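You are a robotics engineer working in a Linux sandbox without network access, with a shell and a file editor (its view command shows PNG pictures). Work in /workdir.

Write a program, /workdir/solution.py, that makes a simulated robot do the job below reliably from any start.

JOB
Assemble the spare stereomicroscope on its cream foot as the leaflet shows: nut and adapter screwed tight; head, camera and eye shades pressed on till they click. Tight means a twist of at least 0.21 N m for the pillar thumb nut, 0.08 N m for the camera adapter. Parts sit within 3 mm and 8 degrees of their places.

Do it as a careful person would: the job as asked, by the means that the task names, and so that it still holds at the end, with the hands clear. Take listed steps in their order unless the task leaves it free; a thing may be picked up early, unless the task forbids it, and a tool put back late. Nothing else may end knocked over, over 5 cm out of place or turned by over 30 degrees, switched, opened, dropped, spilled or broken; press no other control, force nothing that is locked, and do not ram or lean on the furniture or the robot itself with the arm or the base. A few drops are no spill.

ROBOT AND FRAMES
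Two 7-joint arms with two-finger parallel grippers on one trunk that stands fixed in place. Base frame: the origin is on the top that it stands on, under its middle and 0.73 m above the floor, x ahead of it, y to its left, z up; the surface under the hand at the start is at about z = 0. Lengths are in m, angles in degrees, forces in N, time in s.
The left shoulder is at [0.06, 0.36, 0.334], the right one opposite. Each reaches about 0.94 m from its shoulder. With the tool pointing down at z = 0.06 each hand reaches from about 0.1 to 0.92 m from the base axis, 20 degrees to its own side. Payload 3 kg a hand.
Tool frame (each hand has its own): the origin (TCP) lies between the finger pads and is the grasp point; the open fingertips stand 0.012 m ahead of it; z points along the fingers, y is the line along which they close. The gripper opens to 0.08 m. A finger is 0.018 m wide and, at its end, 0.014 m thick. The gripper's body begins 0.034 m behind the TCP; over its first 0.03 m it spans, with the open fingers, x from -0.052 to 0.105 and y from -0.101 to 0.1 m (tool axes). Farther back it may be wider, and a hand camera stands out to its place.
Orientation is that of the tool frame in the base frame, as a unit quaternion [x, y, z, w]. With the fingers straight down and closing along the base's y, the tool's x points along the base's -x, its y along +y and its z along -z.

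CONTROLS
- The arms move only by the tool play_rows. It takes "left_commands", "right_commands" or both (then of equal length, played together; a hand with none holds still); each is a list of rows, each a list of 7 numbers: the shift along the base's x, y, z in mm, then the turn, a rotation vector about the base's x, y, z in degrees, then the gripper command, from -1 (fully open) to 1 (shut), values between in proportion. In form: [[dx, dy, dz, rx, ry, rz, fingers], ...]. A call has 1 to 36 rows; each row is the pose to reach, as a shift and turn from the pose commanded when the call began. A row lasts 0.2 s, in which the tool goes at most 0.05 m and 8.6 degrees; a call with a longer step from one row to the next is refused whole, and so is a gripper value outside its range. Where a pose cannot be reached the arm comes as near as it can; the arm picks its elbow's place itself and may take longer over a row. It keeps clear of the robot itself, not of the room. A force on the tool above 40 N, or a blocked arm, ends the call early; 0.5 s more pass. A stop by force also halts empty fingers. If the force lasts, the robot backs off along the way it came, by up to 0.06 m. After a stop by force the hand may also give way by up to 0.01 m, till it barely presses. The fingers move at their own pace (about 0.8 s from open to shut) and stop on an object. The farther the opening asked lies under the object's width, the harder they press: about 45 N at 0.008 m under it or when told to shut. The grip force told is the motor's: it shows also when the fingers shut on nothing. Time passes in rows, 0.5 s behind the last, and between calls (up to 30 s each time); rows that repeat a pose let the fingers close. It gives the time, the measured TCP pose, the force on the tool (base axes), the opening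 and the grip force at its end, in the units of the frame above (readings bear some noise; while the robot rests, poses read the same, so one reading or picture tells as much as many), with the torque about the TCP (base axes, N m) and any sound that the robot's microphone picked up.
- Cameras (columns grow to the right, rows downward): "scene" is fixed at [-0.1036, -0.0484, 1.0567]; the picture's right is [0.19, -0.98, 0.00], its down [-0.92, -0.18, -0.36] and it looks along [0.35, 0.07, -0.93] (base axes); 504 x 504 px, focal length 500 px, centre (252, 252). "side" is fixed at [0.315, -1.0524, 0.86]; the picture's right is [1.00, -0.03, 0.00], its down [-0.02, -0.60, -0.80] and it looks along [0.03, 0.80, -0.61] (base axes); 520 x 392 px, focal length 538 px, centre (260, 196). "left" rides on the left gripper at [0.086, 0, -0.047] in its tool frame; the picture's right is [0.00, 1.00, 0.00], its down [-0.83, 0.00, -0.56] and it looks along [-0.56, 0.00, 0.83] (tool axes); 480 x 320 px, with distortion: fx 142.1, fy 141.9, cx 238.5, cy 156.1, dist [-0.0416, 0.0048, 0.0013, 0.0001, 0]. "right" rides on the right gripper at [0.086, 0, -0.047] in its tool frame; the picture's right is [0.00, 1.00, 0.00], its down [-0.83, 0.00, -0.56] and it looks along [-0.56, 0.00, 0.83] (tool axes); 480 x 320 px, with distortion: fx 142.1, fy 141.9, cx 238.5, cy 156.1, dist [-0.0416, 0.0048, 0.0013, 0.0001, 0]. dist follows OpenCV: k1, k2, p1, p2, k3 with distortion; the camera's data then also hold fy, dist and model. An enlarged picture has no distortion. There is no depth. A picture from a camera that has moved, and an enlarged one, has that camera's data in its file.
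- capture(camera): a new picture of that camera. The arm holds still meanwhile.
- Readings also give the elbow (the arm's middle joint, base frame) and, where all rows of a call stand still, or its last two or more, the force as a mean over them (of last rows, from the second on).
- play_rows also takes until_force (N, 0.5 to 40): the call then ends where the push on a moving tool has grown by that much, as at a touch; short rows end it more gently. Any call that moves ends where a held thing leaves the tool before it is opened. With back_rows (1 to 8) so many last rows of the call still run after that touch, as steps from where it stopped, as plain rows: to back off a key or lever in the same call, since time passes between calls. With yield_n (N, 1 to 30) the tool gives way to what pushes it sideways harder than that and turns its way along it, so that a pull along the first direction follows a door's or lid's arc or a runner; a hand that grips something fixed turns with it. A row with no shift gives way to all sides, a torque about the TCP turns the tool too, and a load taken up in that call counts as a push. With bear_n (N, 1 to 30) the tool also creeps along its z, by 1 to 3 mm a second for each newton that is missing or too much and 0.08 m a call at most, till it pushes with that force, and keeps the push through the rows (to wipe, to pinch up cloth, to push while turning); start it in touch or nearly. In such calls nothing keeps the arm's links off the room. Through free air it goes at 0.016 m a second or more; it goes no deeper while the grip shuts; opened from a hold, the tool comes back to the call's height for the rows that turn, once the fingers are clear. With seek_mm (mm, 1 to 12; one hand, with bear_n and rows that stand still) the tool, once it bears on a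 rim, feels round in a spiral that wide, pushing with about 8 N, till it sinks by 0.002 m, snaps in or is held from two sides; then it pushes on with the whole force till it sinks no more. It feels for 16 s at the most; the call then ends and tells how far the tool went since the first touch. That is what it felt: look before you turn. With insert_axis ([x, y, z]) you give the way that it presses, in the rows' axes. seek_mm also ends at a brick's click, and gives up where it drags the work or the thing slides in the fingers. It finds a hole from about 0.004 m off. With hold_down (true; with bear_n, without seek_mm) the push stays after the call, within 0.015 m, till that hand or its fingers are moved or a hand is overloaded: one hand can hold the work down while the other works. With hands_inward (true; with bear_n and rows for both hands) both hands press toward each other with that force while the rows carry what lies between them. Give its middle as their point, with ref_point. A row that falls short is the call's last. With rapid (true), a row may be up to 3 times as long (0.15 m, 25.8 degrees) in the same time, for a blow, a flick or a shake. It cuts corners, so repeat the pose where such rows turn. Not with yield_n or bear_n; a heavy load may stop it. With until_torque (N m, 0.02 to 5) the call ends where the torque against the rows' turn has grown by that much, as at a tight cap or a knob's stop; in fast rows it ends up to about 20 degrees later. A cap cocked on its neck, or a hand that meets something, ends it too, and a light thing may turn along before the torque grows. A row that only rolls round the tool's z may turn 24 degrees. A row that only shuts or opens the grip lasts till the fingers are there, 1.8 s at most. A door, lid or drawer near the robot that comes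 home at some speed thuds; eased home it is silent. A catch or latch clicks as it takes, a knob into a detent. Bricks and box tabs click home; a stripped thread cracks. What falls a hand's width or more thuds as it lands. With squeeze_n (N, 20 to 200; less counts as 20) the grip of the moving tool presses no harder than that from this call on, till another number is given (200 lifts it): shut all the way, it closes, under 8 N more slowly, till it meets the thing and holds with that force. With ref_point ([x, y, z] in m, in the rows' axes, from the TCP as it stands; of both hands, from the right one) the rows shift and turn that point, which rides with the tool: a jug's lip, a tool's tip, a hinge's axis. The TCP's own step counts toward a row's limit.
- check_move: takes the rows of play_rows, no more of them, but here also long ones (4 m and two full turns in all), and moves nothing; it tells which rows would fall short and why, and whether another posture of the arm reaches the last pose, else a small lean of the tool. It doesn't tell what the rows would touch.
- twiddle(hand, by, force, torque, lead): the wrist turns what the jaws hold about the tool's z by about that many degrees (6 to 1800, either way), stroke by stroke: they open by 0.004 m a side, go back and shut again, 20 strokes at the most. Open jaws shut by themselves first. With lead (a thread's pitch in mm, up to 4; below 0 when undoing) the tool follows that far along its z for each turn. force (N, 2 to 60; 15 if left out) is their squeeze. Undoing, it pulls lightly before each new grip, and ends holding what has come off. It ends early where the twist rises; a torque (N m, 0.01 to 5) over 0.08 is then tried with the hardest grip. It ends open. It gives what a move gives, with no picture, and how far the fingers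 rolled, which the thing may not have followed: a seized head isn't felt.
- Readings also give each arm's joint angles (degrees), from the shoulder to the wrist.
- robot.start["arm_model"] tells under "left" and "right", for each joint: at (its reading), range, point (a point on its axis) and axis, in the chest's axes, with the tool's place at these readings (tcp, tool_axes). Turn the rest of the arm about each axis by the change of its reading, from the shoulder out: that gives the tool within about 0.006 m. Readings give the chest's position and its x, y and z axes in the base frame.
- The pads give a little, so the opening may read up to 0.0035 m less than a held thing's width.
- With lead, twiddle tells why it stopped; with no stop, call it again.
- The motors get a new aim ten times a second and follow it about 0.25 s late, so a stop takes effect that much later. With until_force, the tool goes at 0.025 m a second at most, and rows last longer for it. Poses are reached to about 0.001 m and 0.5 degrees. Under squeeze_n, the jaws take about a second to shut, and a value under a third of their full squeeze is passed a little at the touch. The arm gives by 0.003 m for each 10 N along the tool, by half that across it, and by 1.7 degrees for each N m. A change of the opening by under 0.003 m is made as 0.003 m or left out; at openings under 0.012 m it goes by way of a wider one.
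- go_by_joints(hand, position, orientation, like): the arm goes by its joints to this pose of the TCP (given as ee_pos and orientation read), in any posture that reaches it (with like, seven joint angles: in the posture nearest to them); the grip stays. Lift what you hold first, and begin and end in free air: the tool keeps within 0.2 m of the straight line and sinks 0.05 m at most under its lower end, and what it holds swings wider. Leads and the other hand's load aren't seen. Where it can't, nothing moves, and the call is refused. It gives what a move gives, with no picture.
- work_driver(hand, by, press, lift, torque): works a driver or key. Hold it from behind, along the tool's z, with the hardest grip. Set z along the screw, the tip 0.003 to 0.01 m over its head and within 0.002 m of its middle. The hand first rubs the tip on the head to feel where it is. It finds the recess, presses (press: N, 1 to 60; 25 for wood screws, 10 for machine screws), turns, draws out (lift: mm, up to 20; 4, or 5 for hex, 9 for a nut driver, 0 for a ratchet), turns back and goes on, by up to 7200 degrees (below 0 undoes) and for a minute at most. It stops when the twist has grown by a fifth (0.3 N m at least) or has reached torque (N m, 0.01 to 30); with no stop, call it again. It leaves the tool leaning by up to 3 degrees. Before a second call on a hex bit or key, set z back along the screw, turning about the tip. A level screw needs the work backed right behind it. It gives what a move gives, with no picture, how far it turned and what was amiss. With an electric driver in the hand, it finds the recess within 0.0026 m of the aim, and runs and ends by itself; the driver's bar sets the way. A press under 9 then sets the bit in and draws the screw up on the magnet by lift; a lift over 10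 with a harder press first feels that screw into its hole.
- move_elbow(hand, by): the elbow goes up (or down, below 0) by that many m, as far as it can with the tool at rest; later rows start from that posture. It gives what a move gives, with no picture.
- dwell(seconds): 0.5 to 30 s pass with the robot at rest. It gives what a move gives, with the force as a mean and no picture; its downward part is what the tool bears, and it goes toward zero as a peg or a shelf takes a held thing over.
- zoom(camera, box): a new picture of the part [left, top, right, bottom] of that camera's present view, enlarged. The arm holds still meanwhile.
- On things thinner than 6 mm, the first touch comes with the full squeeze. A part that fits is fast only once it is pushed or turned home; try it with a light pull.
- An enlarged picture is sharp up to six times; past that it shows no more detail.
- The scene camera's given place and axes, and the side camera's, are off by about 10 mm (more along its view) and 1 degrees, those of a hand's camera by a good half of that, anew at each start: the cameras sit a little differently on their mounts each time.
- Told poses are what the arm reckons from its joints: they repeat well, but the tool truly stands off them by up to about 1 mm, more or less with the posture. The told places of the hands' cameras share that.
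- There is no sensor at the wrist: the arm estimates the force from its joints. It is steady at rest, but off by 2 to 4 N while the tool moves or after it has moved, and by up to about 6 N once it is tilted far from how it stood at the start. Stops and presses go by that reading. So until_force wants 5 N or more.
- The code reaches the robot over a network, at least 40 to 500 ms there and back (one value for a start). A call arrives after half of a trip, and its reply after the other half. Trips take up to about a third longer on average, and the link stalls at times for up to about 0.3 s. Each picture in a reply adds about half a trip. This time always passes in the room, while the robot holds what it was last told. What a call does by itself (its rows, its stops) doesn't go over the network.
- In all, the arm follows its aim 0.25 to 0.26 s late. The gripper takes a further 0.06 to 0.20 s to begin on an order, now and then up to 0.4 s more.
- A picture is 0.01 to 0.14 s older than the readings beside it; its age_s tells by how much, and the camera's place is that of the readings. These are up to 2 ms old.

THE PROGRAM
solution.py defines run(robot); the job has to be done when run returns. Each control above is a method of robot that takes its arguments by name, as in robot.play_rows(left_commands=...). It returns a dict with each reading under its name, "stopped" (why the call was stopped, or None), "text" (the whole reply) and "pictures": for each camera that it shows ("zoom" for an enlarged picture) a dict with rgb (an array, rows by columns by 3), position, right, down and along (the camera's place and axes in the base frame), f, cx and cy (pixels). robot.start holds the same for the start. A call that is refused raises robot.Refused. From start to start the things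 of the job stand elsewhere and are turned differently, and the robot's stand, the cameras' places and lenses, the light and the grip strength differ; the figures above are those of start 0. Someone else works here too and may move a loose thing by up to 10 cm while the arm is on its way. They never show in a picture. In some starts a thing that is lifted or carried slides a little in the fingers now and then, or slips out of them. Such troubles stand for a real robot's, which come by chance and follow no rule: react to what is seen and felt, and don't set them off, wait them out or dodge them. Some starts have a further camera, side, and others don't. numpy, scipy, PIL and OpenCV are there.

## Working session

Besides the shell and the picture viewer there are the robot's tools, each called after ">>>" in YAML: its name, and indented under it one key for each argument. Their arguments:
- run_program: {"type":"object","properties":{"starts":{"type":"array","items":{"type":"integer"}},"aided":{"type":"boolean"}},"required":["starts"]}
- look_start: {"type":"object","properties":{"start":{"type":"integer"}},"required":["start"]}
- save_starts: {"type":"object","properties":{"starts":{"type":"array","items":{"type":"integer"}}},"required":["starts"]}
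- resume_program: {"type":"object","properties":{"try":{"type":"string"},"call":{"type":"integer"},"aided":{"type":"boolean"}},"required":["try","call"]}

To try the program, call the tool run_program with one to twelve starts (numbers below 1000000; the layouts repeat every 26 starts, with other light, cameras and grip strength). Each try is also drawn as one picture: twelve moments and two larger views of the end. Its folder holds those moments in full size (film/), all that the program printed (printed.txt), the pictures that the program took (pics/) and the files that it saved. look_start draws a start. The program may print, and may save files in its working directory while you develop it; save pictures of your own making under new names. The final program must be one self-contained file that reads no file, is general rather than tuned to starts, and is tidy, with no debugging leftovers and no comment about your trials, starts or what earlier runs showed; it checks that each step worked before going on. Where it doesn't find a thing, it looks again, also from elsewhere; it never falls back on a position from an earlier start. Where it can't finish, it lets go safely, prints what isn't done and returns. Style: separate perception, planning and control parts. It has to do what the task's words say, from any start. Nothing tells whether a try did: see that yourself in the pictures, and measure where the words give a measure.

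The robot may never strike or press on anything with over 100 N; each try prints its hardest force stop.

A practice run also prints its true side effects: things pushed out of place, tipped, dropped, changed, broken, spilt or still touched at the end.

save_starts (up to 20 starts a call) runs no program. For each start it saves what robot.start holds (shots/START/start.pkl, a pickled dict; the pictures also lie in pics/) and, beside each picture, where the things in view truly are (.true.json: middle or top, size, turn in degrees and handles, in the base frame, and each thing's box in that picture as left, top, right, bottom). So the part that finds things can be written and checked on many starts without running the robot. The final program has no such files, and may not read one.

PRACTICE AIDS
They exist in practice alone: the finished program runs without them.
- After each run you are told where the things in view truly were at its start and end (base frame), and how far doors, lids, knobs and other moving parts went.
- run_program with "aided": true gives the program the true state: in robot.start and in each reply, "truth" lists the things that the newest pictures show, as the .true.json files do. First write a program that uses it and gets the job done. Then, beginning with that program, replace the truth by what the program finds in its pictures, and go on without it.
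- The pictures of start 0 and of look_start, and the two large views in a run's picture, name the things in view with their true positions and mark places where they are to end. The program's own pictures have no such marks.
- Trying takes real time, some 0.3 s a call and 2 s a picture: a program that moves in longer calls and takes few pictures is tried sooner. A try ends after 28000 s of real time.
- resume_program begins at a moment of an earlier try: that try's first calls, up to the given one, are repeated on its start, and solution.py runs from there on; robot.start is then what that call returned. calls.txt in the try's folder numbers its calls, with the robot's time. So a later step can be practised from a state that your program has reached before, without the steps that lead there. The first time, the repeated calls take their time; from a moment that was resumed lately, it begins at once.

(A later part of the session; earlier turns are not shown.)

```bash
cd /workdir && cat src/d_kinematics.py src/e_planning.py src/f_control.py
```

```text
# ======================================================================================
# Planning: the arms' kinematics
# ======================================================================================

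UPPER_ARM, FOREARM, ELBOW_OFFSET, WRIST_OFFSET, WRIST_TO_TCP = 0.316, 0.384, 0.0825, 0.088, 0.207
LINKS = ((0, 0, 0), (0, 0, -90), (0, UPPER_ARM, 90), (ELBOW_OFFSET, 0, 90),
         (-ELBOW_OFFSET, FOREARM, -90), (0, 0, 90), (WRIST_OFFSET, 0, 90))
LINK_POSES = np.array([turn(x=twist) @ shift(reach, 0, rise) for reach, rise, twist in LINKS])


def spins(radians):
    """Poses that turn about z, one for each of the angles."""
    poses = np.zeros(np.shape(radians) + (4, 4))
    poses[..., 0, 0] = poses[..., 1, 1] = np.cos(radians)
    poses[..., 1, 0] = np.sin(radians)
    poses[..., 0, 1] = -poses[..., 1, 0]
    poses[..., 2, 2] = poses[..., 3, 3] = 1
    return poses


class Kinematics:
    """Forward and inverse kinematics of one arm. A posture holds the seven joint readings."""

    def __init__(self, hand, start):
        model = start["arm_model"][hand]
        self.side = side = 1 if hand == "right" else -1
        self.signs = np.array([side, 1, side, -1, side, -1, side])
        self.zeros = np.array([0, 0, 0, 0, 0, 180, 0])
        self.low, self.high = np.array(model["range"]).T
        self.shoulder = shift(*np.add(start["chest position"], model["point"][0]))
        self.mount = shift(z=WRIST_TO_TCP) @ turn(z=180)

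    def frames(self, postures):
        """The poses of the seven links and of the tool, for any array of postures."""
        joints = spins(np.radians(self.signs * postures + self.zeros))
        frames = [self.shoulder]
        for index, link in enumerate(LINK_POSES):
            frames.append(frames[-1] @ link @ joints[..., index, :, :])
        return np.stack(frames[1:] + [frames[-1] @ self.mount], axis=-3)

    def tool(self, postures):
        return self.frames(postures)[..., -1, :, :]

    def slack(self, postures):
        """How many degrees the joint nearest to its end has left."""
        return np.minimum(postures - self.low, self.high - postures).min(axis=-1)

    def postures(self, tool, step=4.0):
        """Postures that reach a tool pose, sampled along the last joint's range."""
        last = np.radians(self.signs[6] * np.arange(self.low[6], self.high[6], step))
        wrist = tool @ inverse(self.mount) @ spins(-last) @ inverse(LINK_POSES[6])
        span = wrist[:, :3, 3] - self.shoulder[:3, 3]
        a, upper, fore = ELBOW_OFFSET, UPPER_ARM, FOREARM
        along, across = 2 * (upper * fore - a * a), -2 * a * (upper + fore)
        cosine = ((span ** 2).sum(1) - 2 * a * a - upper ** 2 - fore ** 2) / np.hypot(along, across)
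        elbow = np.arctan2(across, along) - np.arccos(np.clip(cosine, -1, 1))
        side = a * np.cos(elbow) + upper * np.sin(elbow) - a
        ahead = upper * np.cos(elbow) - a * np.sin(elbow) + fore
        x, y, z = np.einsum("nij,ni->jn", wrist[:, :3, :3], span)
        valid = (np.abs(cosine) < 1) & (np.abs(z) < np.abs(side))
        first_roll = np.arcsin(np.clip(z / side, -1, 1))
        found = []
        for roll in (first_roll, np.pi - first_roll):
            bend = np.arctan2(ahead, side * np.cos(roll)) - np.arctan2(y, x)
            lower = LINK_POSES[3] @ spins(elbow) @ LINK_POSES[4] @ spins(roll) @ LINK_POSES[5] @ spins(bend)
            r = wrist[:, :3, :3] @ lower[:, :3, :3].transpose(0, 2, 1)
            for flip in (1, -1):
                found.append(np.stack([
                    np.arctan2(flip * r[:, 1, 2], flip * r[:, 0, 2]),
                    flip * np.arccos(np.clip(r[:, 2, 2], -1, 1)),
                    np.arctan2(flip * r[:, 2, 1], -flip * r[:, 2, 0]),
                    elbow, roll, bend, last], axis=1)[valid])
        middle = (self.low + self.high) / 2
        postures = middle + wrap((np.degrees(np.concatenate(found)) - self.zeros) * self.signs - middle)
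        return postures[self.slack(postures) > 0]

    def track(self, postures, tool):
        """Where the least joint motion takes each posture when the tool goes to a nearby pose."""
        for attempt in range(4):
            frames = self.frames(postures)
            now, axes, points = frames[:, -1], frames[:, :7, :3, 2], frames[:, :7, :3, 3]
            miss = np.hstack([tool[:3, 3] - now[:, :3, 3],
                              np.cross(now[:, :3, :3], tool[None, :3, :3], axis=1).sum(2) / 2])
            if attempt == 3:
                return postures, np.abs(miss).max(axis=1) < 0.002
            jacobian = np.concatenate([np.cross(axes, now[:, None, :3, 3] - points), axes], axis=2)
            square = jacobian.transpose(0, 2, 1) @ jacobian + 1e-4 * np.eye(6)
            step = (jacobian @ np.linalg.solve(square, miss[..., None]))[..., 0]
            postures = postures + self.signs * np.degrees(step)

# ======================================================================================
# Planning: clearances, postures and routes
# ======================================================================================

@dataclass
class Block:
    """An obstacle: a rectangle of half sides `core`, grown by `radius`, +-`half` high in its pose."""
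    pose: np.ndarray
    core: tuple
    radius: float
    half: float


def post(x, y, radius, bottom, top):
    return Block(shift(x, y, (bottom + top) / 2), (0, 0), radius, (top - bottom) / 2)


def box(low, high, frame=np.eye(4)):
    half = np.subtract(high, low) / 2
    return Block(frame @ shift(*np.add(low, half)), half[:2], 0.0, half[2])


class Obstacles:
    FAR = 0.06

    def __init__(self, blocks):
        self.inverses = np.array([inverse(b.pose) for b in blocks])
        self.centres = np.array([b.pose[:3, 3] for b in blocks])
        self.sizes = np.array([[*b.core, b.radius, b.half] for b in blocks])
        self.bounds = np.hypot(np.hypot(*self.sizes.T[:2]) + self.sizes[:, 2], self.sizes[:, 3])

    def clearance(self, centres, radii):
        """The least gap, up to FAR, between the blocks and each set of balls (last axes: ball, xyz)."""
        points = centres.reshape(-1, 3)
        radii = np.broadcast_to(radii, centres.shape[:-1]).ravel()
        squares = (points ** 2).sum(1)[:, None] - 2 * points @ self.centres.T + (self.centres ** 2).sum(1)
        ball, block = np.nonzero(squares < (self.bounds + radii.max() + self.FAR) ** 2)
        local = np.abs(np.einsum("nij,nj->ni", self.inverses[block, :3, :3], points[ball])
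                       + self.inverses[block, :3, 3])
        sizes = self.sizes[block]
        outside = local[:, :2] - sizes[:, :2]
        across = np.hypot(*np.maximum(outside, 0).T) + np.minimum(outside.max(1), 0) - sizes[:, 2]
        along = local[:, 2] - sizes[:, 3]
        gaps = (np.hypot(np.maximum(across, 0), np.maximum(along, 0))
                + np.minimum(np.maximum(across, along), 0) - radii[ball])
        least = np.full(len(points), self.FAR)
        np.minimum.at(least, ball, gaps)
        return least.reshape(centres.shape[:-1]).min(axis=-1)


# Balls that cover the right arm's links (the left arm is its mirror image): link, centre in its frame, radius.
LINK_BALLS = np.array([
    (0, 0, 0, -0.14, 0.06), (0, 0, 0, -0.07, 0.065), (0, 0, 0.075, 0, 0.062), (0, 0, -0.075, 0, 0.062),
    (1, 0, -0.07, 0, 0.068), (1, 0, -0.13, 0, 0.06), (1, 0, -0.19, 0, 0.058),
    (2, 0, 0, -0.07, 0.06), (2, 0.04, 0, -0.03, 0.065), (3, 0, 0, 0.058, 0.062), (3, 0, 0, -0.058, 0.062),
    (3, -0.05, 0.035, 0, 0.064), (3, -0.0825, 0.08, 0, 0.06), (3, -0.0825, 0.14, 0, 0.06),
    (4, 0, 0.015, -0.19, 0.06), (4, 0, 0.06, -0.14, 0.045), (4, 0, 0.08, -0.08, 0.045), (4, 0, 0.075, 0, 0.06),
    (5, 0, 0, 0, 0.06), (5, 0.045, 0, 0, 0.058), (5, 0.088, 0.045, 0, 0.052), (5, 0.088, -0.02, 0, 0.052),
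    (6, 0, 0, 0.075, 0.055)])
LINK_OF_BALL, LINK_RADII = LINK_BALLS[:, 0].astype(int), LINK_BALLS[:, 4]

# Balls that cover the gripper's body and its camera: centre in the tool frame, radius.
HAND_BALLS = np.array(
    [(x, y, -0.052, 0.018) for x in (-0.008, 0.008) for y in np.linspace(-0.086, 0.086, 13)]
    + [(0, y, -0.09, 0.036) for y in np.linspace(-0.07, 0.07, 5)]
    + [(-0.038, y, z, 0.018) for y in (-0.015, 0.015) for z in (-0.055, -0.08)]
    + [(0.089, 0, -0.057, 0.023), (0.058, 0, -0.08, 0.016), (0, 0, -0.125, 0.046)])


def hand_balls(opening):
    """The balls of the gripper with its fingers at this opening."""
    finger = np.array([(x, y, z, 0.004) for x in (-0.0055, 0.0055) for y in (0.004, 0.0105) for z in (0.008, -0.003)]
                      + [(0, 0.016, -0.014, 0.009), (0, 0.023, -0.026, 0.01)])
    finger[:, 1] += opening / 2
    return np.vstack([HAND_BALLS, finger, finger * (1, -1, 1, 1)])


def link_centres(frames, side):
    local = LINK_BALLS[:, 1:4].copy()
    local[LINK_OF_BALL == 4, 1] *= side
    links = np.take(frames, LINK_OF_BALL, axis=-3)
    return np.einsum("...bij,bj->...bi", links[..., :3, :3], local) + links[..., :3, 3]


def carried(tools, balls):
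    """The centres of balls that ride with the tool, for any array of tool poses."""
    return balls[:, :3] @ np.swapaxes(tools[..., :3, :3], -1, -2) + tools[..., None, :3, 3]


def robot_stand():
    """The camera pole with its foot and bracket, and the two arms' plinths."""
    blocks = [post(0, 0, 0.05, 0, 0.1), box((-0.12, -0.026, 0.08), (0.09, 0.026, 0.125)),
              Block(shift(0, 0, 0.1) @ turn(y=-10) @ shift(z=0.45), (0, 0), 0.03, 0.45)]
    for y in (-0.36, 0.36):
        blocks += [Block(shift(0.02, y, 0.07), (0.04, 0), 0.075, 0.07), box((-0.1, y - 0.1, 0), (0.08, y + 0.1, 0.03))]
    return blocks


def fine_path(poses, step=0.025, swing=10.0):
    path = [poses[0]]
    for start, end in zip(poses, poses[1:]):
        count = int(max(gap(start, end) / step, np.linalg.norm(rotation_between(start, end)) / swing)) + 1
        path += [blend(start, end, (index + 1) / count) for index in range(count)]
    return path


def thinned(poses, step=0.035, swing=7.0):
    """Keeps of a dense path, without its first pose, as few poses as the length of a row allows."""
    kept = [poses[0]]
    for pose, following in zip(poses[1:], poses[2:]):
        if gap(kept[-1], following) > step or np.linalg.norm(rotation_between(kept[-1], following)) > swing:
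            kept.append(pose)
    return kept[1:] + [poses[-1]]


def shortfall(value, comfortable):
    """0 where a margin is comfortable, rising to 1 where none is left."""
    return np.clip(1 - value / comfortable, 0, 1) ** 2


PARKED = np.array([0.0, -45.0, 0.0, 120.0, 0.0, 105.0, 0.0])
RAISED = np.array([0.0, -15.0, 0.0, 120.0, 0.0, 75.0, 0.0])


def raised(posture, share):
    """A posture that keeps the arm's and the hand's headings but is partly lifted into free air."""
    high = RAISED.copy()
    high[0], high[6] = posture[0] + posture[2], posture[6]
    return posture + share * (high - posture)


class Planner:
    """Plans for one arm among obstacles that stand still. It foresees the postures that rows lead to."""

    def __init__(self, kinematics, blocks):
        self.kinematics = kinematics
        self.obstacles = Obstacles(blocks)

    def arm_clearance(self, postures):
        """The least gap of the links to the room, and of the wrist and hand to the arm itself."""
        frames = self.kinematics.frames(postures)
        centres = link_centres(frames, self.kinematics.side)
        moving, outer, inner = LINK_OF_BALL > 1, LINK_OF_BALL > 4, LINK_OF_BALL < 2
        room = self.obstacles.clearance(centres[:, moving], LINK_RADII[moving])
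        table = (centres[:, moving, 2] - LINK_RADII[moving]).min(axis=1)
        far = np.concatenate([centres[:, outer], carried(frames[:, -1], HAND_BALLS)], axis=1)
        apart = np.linalg.norm(far[:, :, None] - centres[:, None, inner], axis=-1)
        itself = apart - np.append(LINK_RADII[outer], HAND_BALLS[:, 3])[:, None] - LINK_RADII[inner]
        return np.minimum(np.minimum(room, table), itself.min(axis=(1, 2)))

    def hand_clearance(self, tools, balls):
        """The least gap of the gripper to the obstacles; below 0 too where it would meet the table."""
        centres = carried(np.asarray(tools), balls)
        table = (centres[..., 2] - balls[:, 3]).min(axis=-1)
        return np.where(table < 0, table, self.obstacles.clearance(centres, balls[:, 3]))

    def foresee(self, posture, path):
        """The postures along a path of tool poses, or None where the joints cannot follow it."""
        postures = []
        for pose in path:
            moved, reached = self.kinematics.track(posture[None], pose)
            if not reached[0] or np.abs(moved[0] - posture).max() > 25 or self.kinematics.slack(moved[0]) < 1:
                return None
            posture = moved[0]
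            postures.append(posture)
        return np.array(postures)

    def strain(self, postures):
        """How awkward a run of postures is: near a joint's end, an obstacle or full stretch. Infinite if unsafe."""
        slack, room = self.kinematics.slack(postures).min(), self.arm_clearance(postures).min()
        if slack < 2.5 or room < 0.005:
            return np.inf
        return 4 * shortfall(slack, 16) + 5 * shortfall(room, 0.05) + 3 * shortfall(postures[:, 3].min() - 25, 40)

    def natural_postures(self, tool):
        """The postures with the elbow at its highest that reach a pose, one for each winding of the wrist."""
        postures = self.kinematics.postures(tool, 2.0)
        postures = postures[(np.abs(postures[:, 4]) < 100) & (np.abs(postures[:, 2]) < 70)]
        heights = self.kinematics.frames(postures)[:, 3, 2, 3] - 5e-5 * np.abs(postures[:, 2])
        chosen = []
        for posture in postures[np.argsort(-heights)]:
            if all(abs(posture[6] - other[6]) > 200 for other in chosen):
                chosen.append(posture)
        return [posture for posture in chosen if abs(posture[4]) < 85 and abs(posture[2]) < 50]


def leg(start, end):
    """The postures on the straight way from one posture to another, without the first."""
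    return np.linspace(start, end, int(np.abs(end - start).max() / 2.5) + 2)[1:]


class Router:
    """Finds a way through free air from one posture to the pose of another. Gaps may be small only near its ends."""
    MARGIN = 0.025

    def __init__(self, planner, start, goal, balls):
        self.planner, self.kinematics, self.balls = planner, planner.kinematics, balls
        self.ends = np.array([start, goal])
        tools = self.kinematics.tool(self.ends)
        self.marks = carried(tools, balls[::8])
        self.hand_gaps, self.arm_gaps = self.hand_gap(tools) - 0.002, planner.arm_clearance(self.ends) - 0.01
        self.random = np.random.default_rng(0)

    def hand_gap(self, tools):
        table = (carried(tools, self.balls)[..., 2] - self.balls[:, 3]).min(axis=-1)
        return np.minimum(self.planner.hand_clearance(tools, self.balls), table)

    def free(self, postures):
        tools = self.kinematics.tool(postures)
        away = np.abs(carried(tools, self.balls[::8])[:, None] - self.marks).max(axis=(2, 3))
        hand, arm = (np.minimum((gaps + 0.1 * away).min(axis=1), self.MARGIN) for gaps in (self.hand_gaps, self.arm_gaps))
        return (self.hand_gap(tools) > hand) & (self.planner.arm_clearance(postures) > arm)

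    def sample(self):
        posture = raised(self.ends[0] + self.random.random() * (self.ends[1] - self.ends[0]), self.random.random())
        posture += self.random.normal(0, 1, 7) * (20, 18, 3, 18, 15, 22, 40)
        return np.clip(posture, self.kinematics.low + 8, self.kinematics.high - 8)

    def grow(self, tree, target):
        """Lengthens the nearest branch of a tree toward a posture. Tells whether it got there."""
        branch = min(tree, key=lambda branch: (np.abs(branch[-1] - target) * (3, 3, 3, 3, 1, 2, 1)).sum())
        postures = leg(branch[-1], target)
        count = np.append(self.free(postures), False).argmin()
        tree += [branch + [postures[index]] for index in range((count - 1) % 8, count, 8)]
        return count == len(postures)

    def explore(self):
        """Corner postures of a free way, found by growing a tree from each end; None if the trees do not meet."""
        trees = [[[posture]] for posture in self.ends]
        for attempt in range(250):
            one, other = trees[attempt % 2], trees[1 - attempt % 2]
            self.grow(one, self.sample())
            if self.grow(other, one[-1][-1]):
                return trees[0][-1] + trees[1][-1][::-1]
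        return None

    def shortened(self, corners):
        kept = [0]
        while kept[-1] < len(corners) - 1:
            kept.append(next((index for index in range(len(corners) - 1, kept[-1] + 1, -1)
                              if self.free(leg(corners[kept[-1]], corners[index])).all()), kept[-1] + 1))
        return [corners[index] for index in kept]

    def candidates(self):
        start, goal = self.ends
        for first, last in ((0, 0), (0.3, 0.3), (0, 0.5), (0.5, 0), (0.6, 0.6), (1, 1)):
            yield [start, raised(start, first), raised(goal, last), goal]
        for _ in range(6):
            corners = self.explore()
            if corners is None:
                return
            yield self.shortened(corners)

    def path(self):
        """The tool poses of the way, or None."""
        for corners in self.candidates():
            postures = np.vstack([corners[0], *map(leg, corners, corners[1:])])
            if self.free(postures).all():
                path = thinned(self.kinematics.tool(postures))
                foreseen = self.planner.foresee(corners[0], path)
                if foreseen is not None and np.abs(foreseen[:, 4]).max() < 105 and self.free(foreseen).all():
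                    return path
        return None
# ======================================================================================
# Control: one arm with its gripper
# ======================================================================================

FULLY_OPEN = 0.08


class Link:
    """Passes calls to the robot and keeps its newest readings."""

    def __init__(self, robot):
        self.robot = robot
        self.reading = robot.start

    def call(self, name, **arguments):
        try:
            reply = getattr(self.robot, name)(**arguments)
        except self.robot.Refused as refusal:
            raise Trouble(f"{name} was refused: {refusal}") from refusal
        if "left_ee_pos" in reply:
            self.reading = reply
        return reply


class Arm:
    """Moves one arm by rows and keeps track of the pose that it was last told."""

    def __init__(self, link, hand):
        self.link, self.hand = link, hand
        self.kinematics = Kinematics(hand, link.robot.start)
        self.aim = self.pose
        self.asked_opening = FULLY_OPEN

    def read(self, name):
        return np.array(self.link.reading[f"{self.hand}_{name}"], float)

    @property
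    def pose(self):
        pose = shift(*self.read("ee_pos"))
        pose[:3, :3] = Rotation.from_quat(self.read("orientation")).as_matrix()
        return pose

    @property
    def posture(self):
        return self.read("joint angles")

    @property
    def opening(self):
        return float(self.read("width"))

    @property
    def force(self):
        return self.read("wrist_force")

    def play(self, path, **options):
        """Plays up to 36 poses as rows. Returns the reply, with "halt": why it ended early, or None."""
        fingers = 1 - 2 * self.asked_opening / FULLY_OPEN
        rows = [[*(pose - self.aim)[:3, 3] / MM, *rotation_between(self.aim, pose), fingers] for pose in path]
        reply = self.link.call("play_rows", **{f"{self.hand}_commands": np.round(rows, 4).tolist()}, **options)
        reply["halt"] = reply["stopped"] or next((key for key in reply if "out of reach" in key), None)
        if "bear_n" in options or "yield_n" in options or (reply["halt"] and "until_force" not in options):
            self.aim = self.pose
        elif reply["halt"]:
            self.aim = min(fine_path([self.aim, *path], 0.2 * MM), key=lambda pose: gap(pose, self.pose))
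        else:
            self.aim = path[-1]
        return reply

    def follow(self, path, **options):
        """Goes along a path of any length; raises Trouble if it is held up."""
        path = fine_path([self.aim, *path], 0.048, 8.4)[1:]
        for chunk in np.array_split(np.array(path), (len(path) + 35) // 36):
            halt = self.play(list(chunk), **options)["halt"]
            if halt:
                raise Trouble(f"the {self.hand} arm was held up: {halt}")

    def move(self, pose, step=0.03, **options):
        self.follow(fine_path([self.aim, pose], step, 7.0)[1:], **options)

    def steered(self, pose):
        """The aim that takes the tool to a pose if it goes on lagging behind its aim as it does now."""
        aim = turn(*rotation_between(self.pose, self.aim)) @ pose
        aim[:3, 3] = pose[:3, 3] + (self.aim - self.pose)[:3, 3]
        return aim

    def settle(self, pose, within=0.3 * MM):
        """Goes to a pose and then takes out what friction leaves of the way."""
        self.move(pose)
        for _ in range(3):
            if gap(self.pose, pose) > within or np.linalg.norm(rotation_between(self.pose, pose)) > 0.3:
                self.move(self.steered(pose))

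    def feel(self, pose, force, step=0.003):
        """Goes slowly toward a pose till the push has grown by `force`. Returns the reply."""
        aim = self.steered(pose)
        return self.play(fine_path([self.aim, aim], max(step, gap(self.aim, aim) / 35))[1:], until_force=force)

    def open(self, opening=FULLY_OPEN):
        self.asked_opening = min(opening, FULLY_OPEN)
        self.play([self.aim])

    def close(self, squeeze):
        self.asked_opening = 0.0
        self.play([self.aim] * 3, squeeze_n=squeeze)
```

```bash
cd /workdir && cat src/g_bench.py src/h_eyes.py src/i_mover.py
```

```text
# ======================================================================================
# Planning: what is on the bench, and how a part gets from one place to another
# ======================================================================================

@dataclass(eq=False)
class Part:
    kind: Kind
    pose: np.ndarray

    @property
    def centre(self):
        return transform(self.pose, self.kind.centre)

    @property
    def solids(self):
        return placed(self.kind.solids, self.pose)

    def overlaps(self, other):
        """Whether the two parts' ground plans cut each other by more than a little."""
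        plans = [cv2.convexHull(np.float32(transform(p.pose, p.kind.hull)[:, :2] / MM)) for p in (self, other)]
        return cv2.intersectConvexConvex(*plans)[0] > 0.15 * min(map(cv2.contourArea, plans))

    @property
    def blocks(self):
        return [Block(s.at @ shift(z=(s.top + s.bottom) / 2), s.core, s.radius, (s.top - s.bottom) / 2)
                for s in self.solids if s.top - s.bottom > 0.5 * MM]


@dataclass
class Bench:
    room: list = field(default_factory=robot_stand)
    fitted: list = field(default_factory=list)      # the foot, and the parts on it in their order
    loose: list = field(default_factory=list)

    @property
    def foot(self):
        return self.fitted[0]

    def parts(self, without=None):
        return [part for part in self.fitted + self.loose if part is not without]

    def blocks(self, without=None):
        return self.room + [block for part in self.parts(without) for block in part.blocks]

    def parent(self, step):
        return [part for part in self.fitted if part.kind is step.parent][step.which]

    def carry_along(self, part, pose):
        """Moves a fitted part to where it was seen, and the rest of the assembly with it."""
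        change = pose @ inverse(part.pose)
        for other in self.fitted:
            other.pose = change @ other.pose


@dataclass
class Dock:
    """A place where a part is taken or left: its equivalent poses, and the straight way out of it."""
    poses: list
    way: np.ndarray
    length: float
    gape: float             # how much wider than the part the fingers are there


def table_dock(part):
    return Dock([part.pose @ t for t in part.kind.turns()], UP, 0.1, 14 * MM)


def seat_dock(step, parent):
    seat = parent.pose @ step.seat
    return Dock([seat @ t for t in step.kind.turns()], seat[:3, 2], step.entry * MM + 0.06, 8 * MM)


@dataclass
class Approach:
    """How one arm comes to a dock with a certain grip."""
    cost: float
    dock: Dock
    choice: int             # which of the dock's poses
    posture: np.ndarray     # at the far end of the way


@dataclass
class Transfer:
    hand: str
    grip: Grip
    pick: Approach
    place: Approach

    @property
    def cost(self):
        return self.grip.cost + self.pick.cost + self.place.cost


def along(pose, way, length):
    return shift(*way * length) @ pose


def best_approach(planner, grip, dock, depth=0.0):
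    """The least awkward way to bring a grip to within `depth` of a dock, or None."""
    balls = hand_balls(min(grip.width + dock.gape, FULLY_OPEN))
    body, fingers = balls[:len(HAND_BALLS)], balls[len(HAND_BALLS):]
    lengths = np.linspace(dock.length, depth, 7)
    options = []
    for choice, pose in enumerate(dock.poses):
        tool = pose @ grip.tool
        if tool[2, 2] > 0.3 or planner.hand_clearance(along(tool, dock.way, depth), balls) < 0.2 * MM:
            continue
        path = [along(tool, dock.way, length) for length in lengths]
        body_room = planner.hand_clearance(path, body).min()
        finger_room = planner.hand_clearance(path[:-1] + [along(tool, dock.way, depth + 5 * MM)], fingers).min()
        if body_room > 3 * MM and finger_room > 1.5 * MM:
            options.append((4 * shortfall(body_room, 0.025) + 3 * shortfall(finger_room, 0.008), choice, path))
    best = None
    for crowding, choice, path in sorted(options, key=lambda option: option[0]):
        if best and crowding > best.cost - 0.1:
            break
        for posture in planner.natural_postures(path[0]):
            postures = planner.foresee(posture, path)
            cost = np.inf if postures is None else crowding + planner.strain(postures) + (posture[6] / 200) ** 2
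            if cost < (best.cost if best else np.inf):
                best = Approach(float(cost), dock, choice, posture)
    return best


def best_transfer(planners, kind, source, target, depth=0.0):
    """The hand and the grip that suit both docks best, or None."""
    best = None
    for grip in sorted(kind.grips, key=lambda grip: grip.cost):
        for hand, planner in planners.items():
            if best and grip.cost > best.cost - 1:
                return best
            pick = best_approach(planner, grip, source)
            place = pick and best_approach(planner, grip, target, depth)
            if place and (best is None or Transfer(hand, grip, pick, place).cost < best.cost):
                best = Transfer(hand, grip, pick, place)
    return best

# ======================================================================================
# Perception: the hand cameras
# ======================================================================================

PALM = rod("robot", 1, -100, -34, core=(29, 100))
PAD = rod("robot", 1, -11, 12.5, core=(9, 6.3))
KNUCKLE = rod("robot", 1, -36, -9, core=(10, 13))


def hand_solids(opening):
    return [PALM] + [solid.moved(shift(y=side * (opening / 2 + offset)))
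                     for side in (1, -1) for solid, offset in ((PAD, 7 * MM), (KNUCKLE, 20 * MM))]


class HandCamera:
    """Takes enlarged pictures, and corrects the pose that is told with them by what calibration found."""

    def __init__(self, arm):
        self.arm = arm
        self.lens = arm.link.robot.start["pictures"][arm.hand]
        self.told_mounts = [inverse(arm.pose) @ camera_pose(self.lens)]
        self.size = np.array(self.lens["rgb"].shape[1::-1])
        self.correction = np.eye(4)

    @property
    def mount(self):
        """The camera's pose in the tool frame."""
        first = self.told_mounts[0]
        return nudged(first, np.mean([twist_between(first, m) for m in self.told_mounts], axis=0)) @ self.correction

    def pixels_of(self, points):
        """Where points fall in the camera's present, distorted picture, and how far ahead of it they lie."""
        local = transform(inverse(self.arm.pose @ self.mount), points)
        flat = local[..., :2] / np.maximum(local[..., 2:], 1e-3)
        square = np.minimum((flat ** 2).sum(axis=-1, keepdims=True), 4.0)
        bend = 1 + self.lens["dist"][0] * square + self.lens["dist"][1] * square ** 2
        return (self.lens["cx"], self.lens["cy"]) + self.lens["f"] * bend * flat, local[..., 2]

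    def box_at(self, middle, share):
        """The box round a pixel that takes this share of the picture's width."""
        half = np.clip(share, 1 / 6, 1) * self.size / 2
        middle = np.clip(middle, half, self.size - half)
        return [int(round(edge)) for edge in (*middle - half, *middle + half)]

    def box_round(self, point, radius):
        middle, depth = self.pixels_of(point)
        distance = np.linalg.norm(point - (self.arm.pose @ self.mount)[:3, 3])
        return self.box_at(middle, 2 * radius * self.lens["f"] * distance / max(depth, 0.01) ** 2 / self.size[1])

    def zoom(self, box):
        picture = self.arm.link.call("zoom", camera=self.arm.hand, box=box)["pictures"]["zoom"]
        self.told_mounts.append(inverse(self.arm.pose) @ camera_pose(picture))
        return picture

    def view(self, picture, cover=()):
        """Turns a picture just taken into a view."""
        hand = placed(hand_solids(self.arm.opening), self.arm.pose)
        return View(picture, camera_pose(picture) @ self.correction, [*cover, *hand])

    def scan(self, low, high):
        """A stitched picture of a rectangle of the table, as far as the camera sees it past the fingers."""
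        spots = np.array([(x, y, 0) for x in np.arange(low[0], high[0], 0.02) for y in np.arange(low[1], high[1], 0.02)])
        pixels, depths = self.pixels_of(spots)
        pixels = pixels[(depths > 0) & ((pixels > 0) & (pixels < self.size * (1, 0.64))).all(axis=1)]
        share, tiles = 0.27, []
        stride = 0.92 * share * self.size
        cells = (pixels - pixels.min(axis=0)) // stride
        for cell, count in zip(*np.unique(cells, axis=0, return_counts=True)):
            if count > 12:
                tiles.append(self.zoom(self.box_at(pixels.min(axis=0) + (cell + 0.5) * stride, share)))
        return tiles

    def look(self, point, radius, cover=()):
        return self.view(self.zoom(self.box_round(point, radius)), cover)

    def tool_in(self, view):
        return view.pose @ inverse(self.mount)

    def aimed(self, point, distance, bearing, slant, lean):
        """The tool pose from which the camera sees a point from `slant` off the vertical, with the tool at `lean`."""
        pose = turn(z=bearing) @ turn(y=-lean) @ FINGERS_DOWN
        back = (turn(z=bearing) @ turn(y=-slant))[:3, 2]
        pose[:3, 3] = point + distance * back - (pose @ self.mount)[:3, 3]
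        return pose

    def calibrate(self, views, foot):
        """Finds the correction under which the foot stands in one place on the table in all the views."""
        fits = [refine([view], foot.kind.solids, view.foot, (8, 8, 15, 2, 2, 2)) for view in views]
        sightings = [(view.pose @ inverse(self.correction), inverse(view.pose) @ fit.pose,
                      np.linalg.cholesky(np.linalg.inv(np.linalg.inv(fit.information + np.eye(6)) + SIGHTING_SPREAD)).T)
                     for view, fit in zip(views, fits)]

        def unpack(x):
            return nudged(np.eye(4), x[:6]), foot.pose @ shift(*x[6:8]) @ turn(z=np.degrees(x[8]))

        def misses(x):
            correction, place = unpack(x)
            return np.concatenate([weight @ twist_between(told @ correction @ seen, place)
                                   for told, seen, weight in sightings] + [x[:6] / MOUNT_SPREAD])

        result = least_squares(misses, np.zeros(9), loss="soft_l1", x_scale=0.01)
        self.correction, foot.pose = unpack(result.x)
        for view, (told, seen, _) in zip(views, sightings):
            view.pose = told @ self.correction
            view.foot = foot.pose
        return fits, np.abs(result.fun[:-6]).reshape(-1, 6).max(axis=1)


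SIGHTING_SPREAD = np.diag(np.array([0.3 * MM] * 3 + [np.radians(0.08)] * 3) ** 2)
MOUNT_SPREAD = np.array([6 * MM, 6 * MM, 10 * MM] + [np.radians(0.8)] * 3)

# ======================================================================================
# Control: taking the arms through the room
# ======================================================================================

@dataclass
class Load:
    part: Part
    grip: Grip
    in_tool: np.ndarray     # the part's pose in the tool frame


def other_hand(hand):
    return HANDS[1 - HANDS.index(hand)]


class Mover:
    """Routes one arm at a time through free air; the other one is parked meanwhile."""

    def __init__(self, link, bench):
        self.link, self.bench = link, bench
        self.arms = {hand: Arm(link, hand) for hand in HANDS}
        self.loads = {hand: None for hand in HANDS}

    def planner(self, hand, without=None, other_parked=True):
        other = self.arms[other_hand(hand)]
        frames = other.kinematics.frames(PARKED if other_parked else other.posture)
        gripper = hand_balls(FULLY_OPEN)[::3]
        centres = np.vstack([link_centres(frames, other.kinematics.side), carried(frames[-1], gripper)])
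        posts = [post(x, y, r, z - r, z + r) for (x, y, z), r in zip(centres, np.append(LINK_RADII, gripper[:, 3]))]
        return Planner(self.arms[hand].kinematics, self.bench.blocks(without) + posts)

    def planners(self, without=None):
        return {hand: self.planner(hand, without) for hand in HANDS}

    def balls(self, hand):
        balls, load = hand_balls(self.arms[hand].opening), self.loads[hand]
        if load is None:
            return balls
        hull = transform(load.in_tool, load.part.kind.hull[::len(load.part.kind.hull) // 40 + 1])
        return np.vstack([balls, np.column_stack([hull, np.full(len(hull), 3 * MM)])])

    def route(self, hand, posture):
        arm = self.arms[hand]
        path = Router(self.planner(hand, other_parked=False), arm.posture, posture, self.balls(hand)).path()
        if path is None:
            raise Trouble(f"the {hand} arm has no free way")
        arm.follow(path)

    def park(self, hand):
        if gap(self.arms[hand].pose, self.arms[hand].kinematics.tool(PARKED)) > 0.03:
            self.route(hand, PARKED)

    def travel(self, hand, posture):
        self.park(other_hand(hand))
        self.route(hand, posture)

    def visit(self, hand, poses):
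        """Goes to the least awkward of some tool poses in free air. Tells whether one could be reached."""
        planner, options = self.planner(hand), []
        for pose in poses:
            if planner.hand_clearance(pose, self.balls(hand)) > 0.025:
                options += [(planner.strain(posture[None]) + np.abs(posture - self.arms[hand].posture).max() / 200, posture)
                            for posture in planner.natural_postures(pose)]
        for cost, posture in sorted(options, key=lambda option: option[0])[:3]:
            self.park(other_hand(hand))
            if cost < 5 and Router(self.planner(hand, other_parked=False), self.arms[hand].posture, posture, self.balls(hand)).path():
                self.route(hand, posture)
                return True
        return False
```

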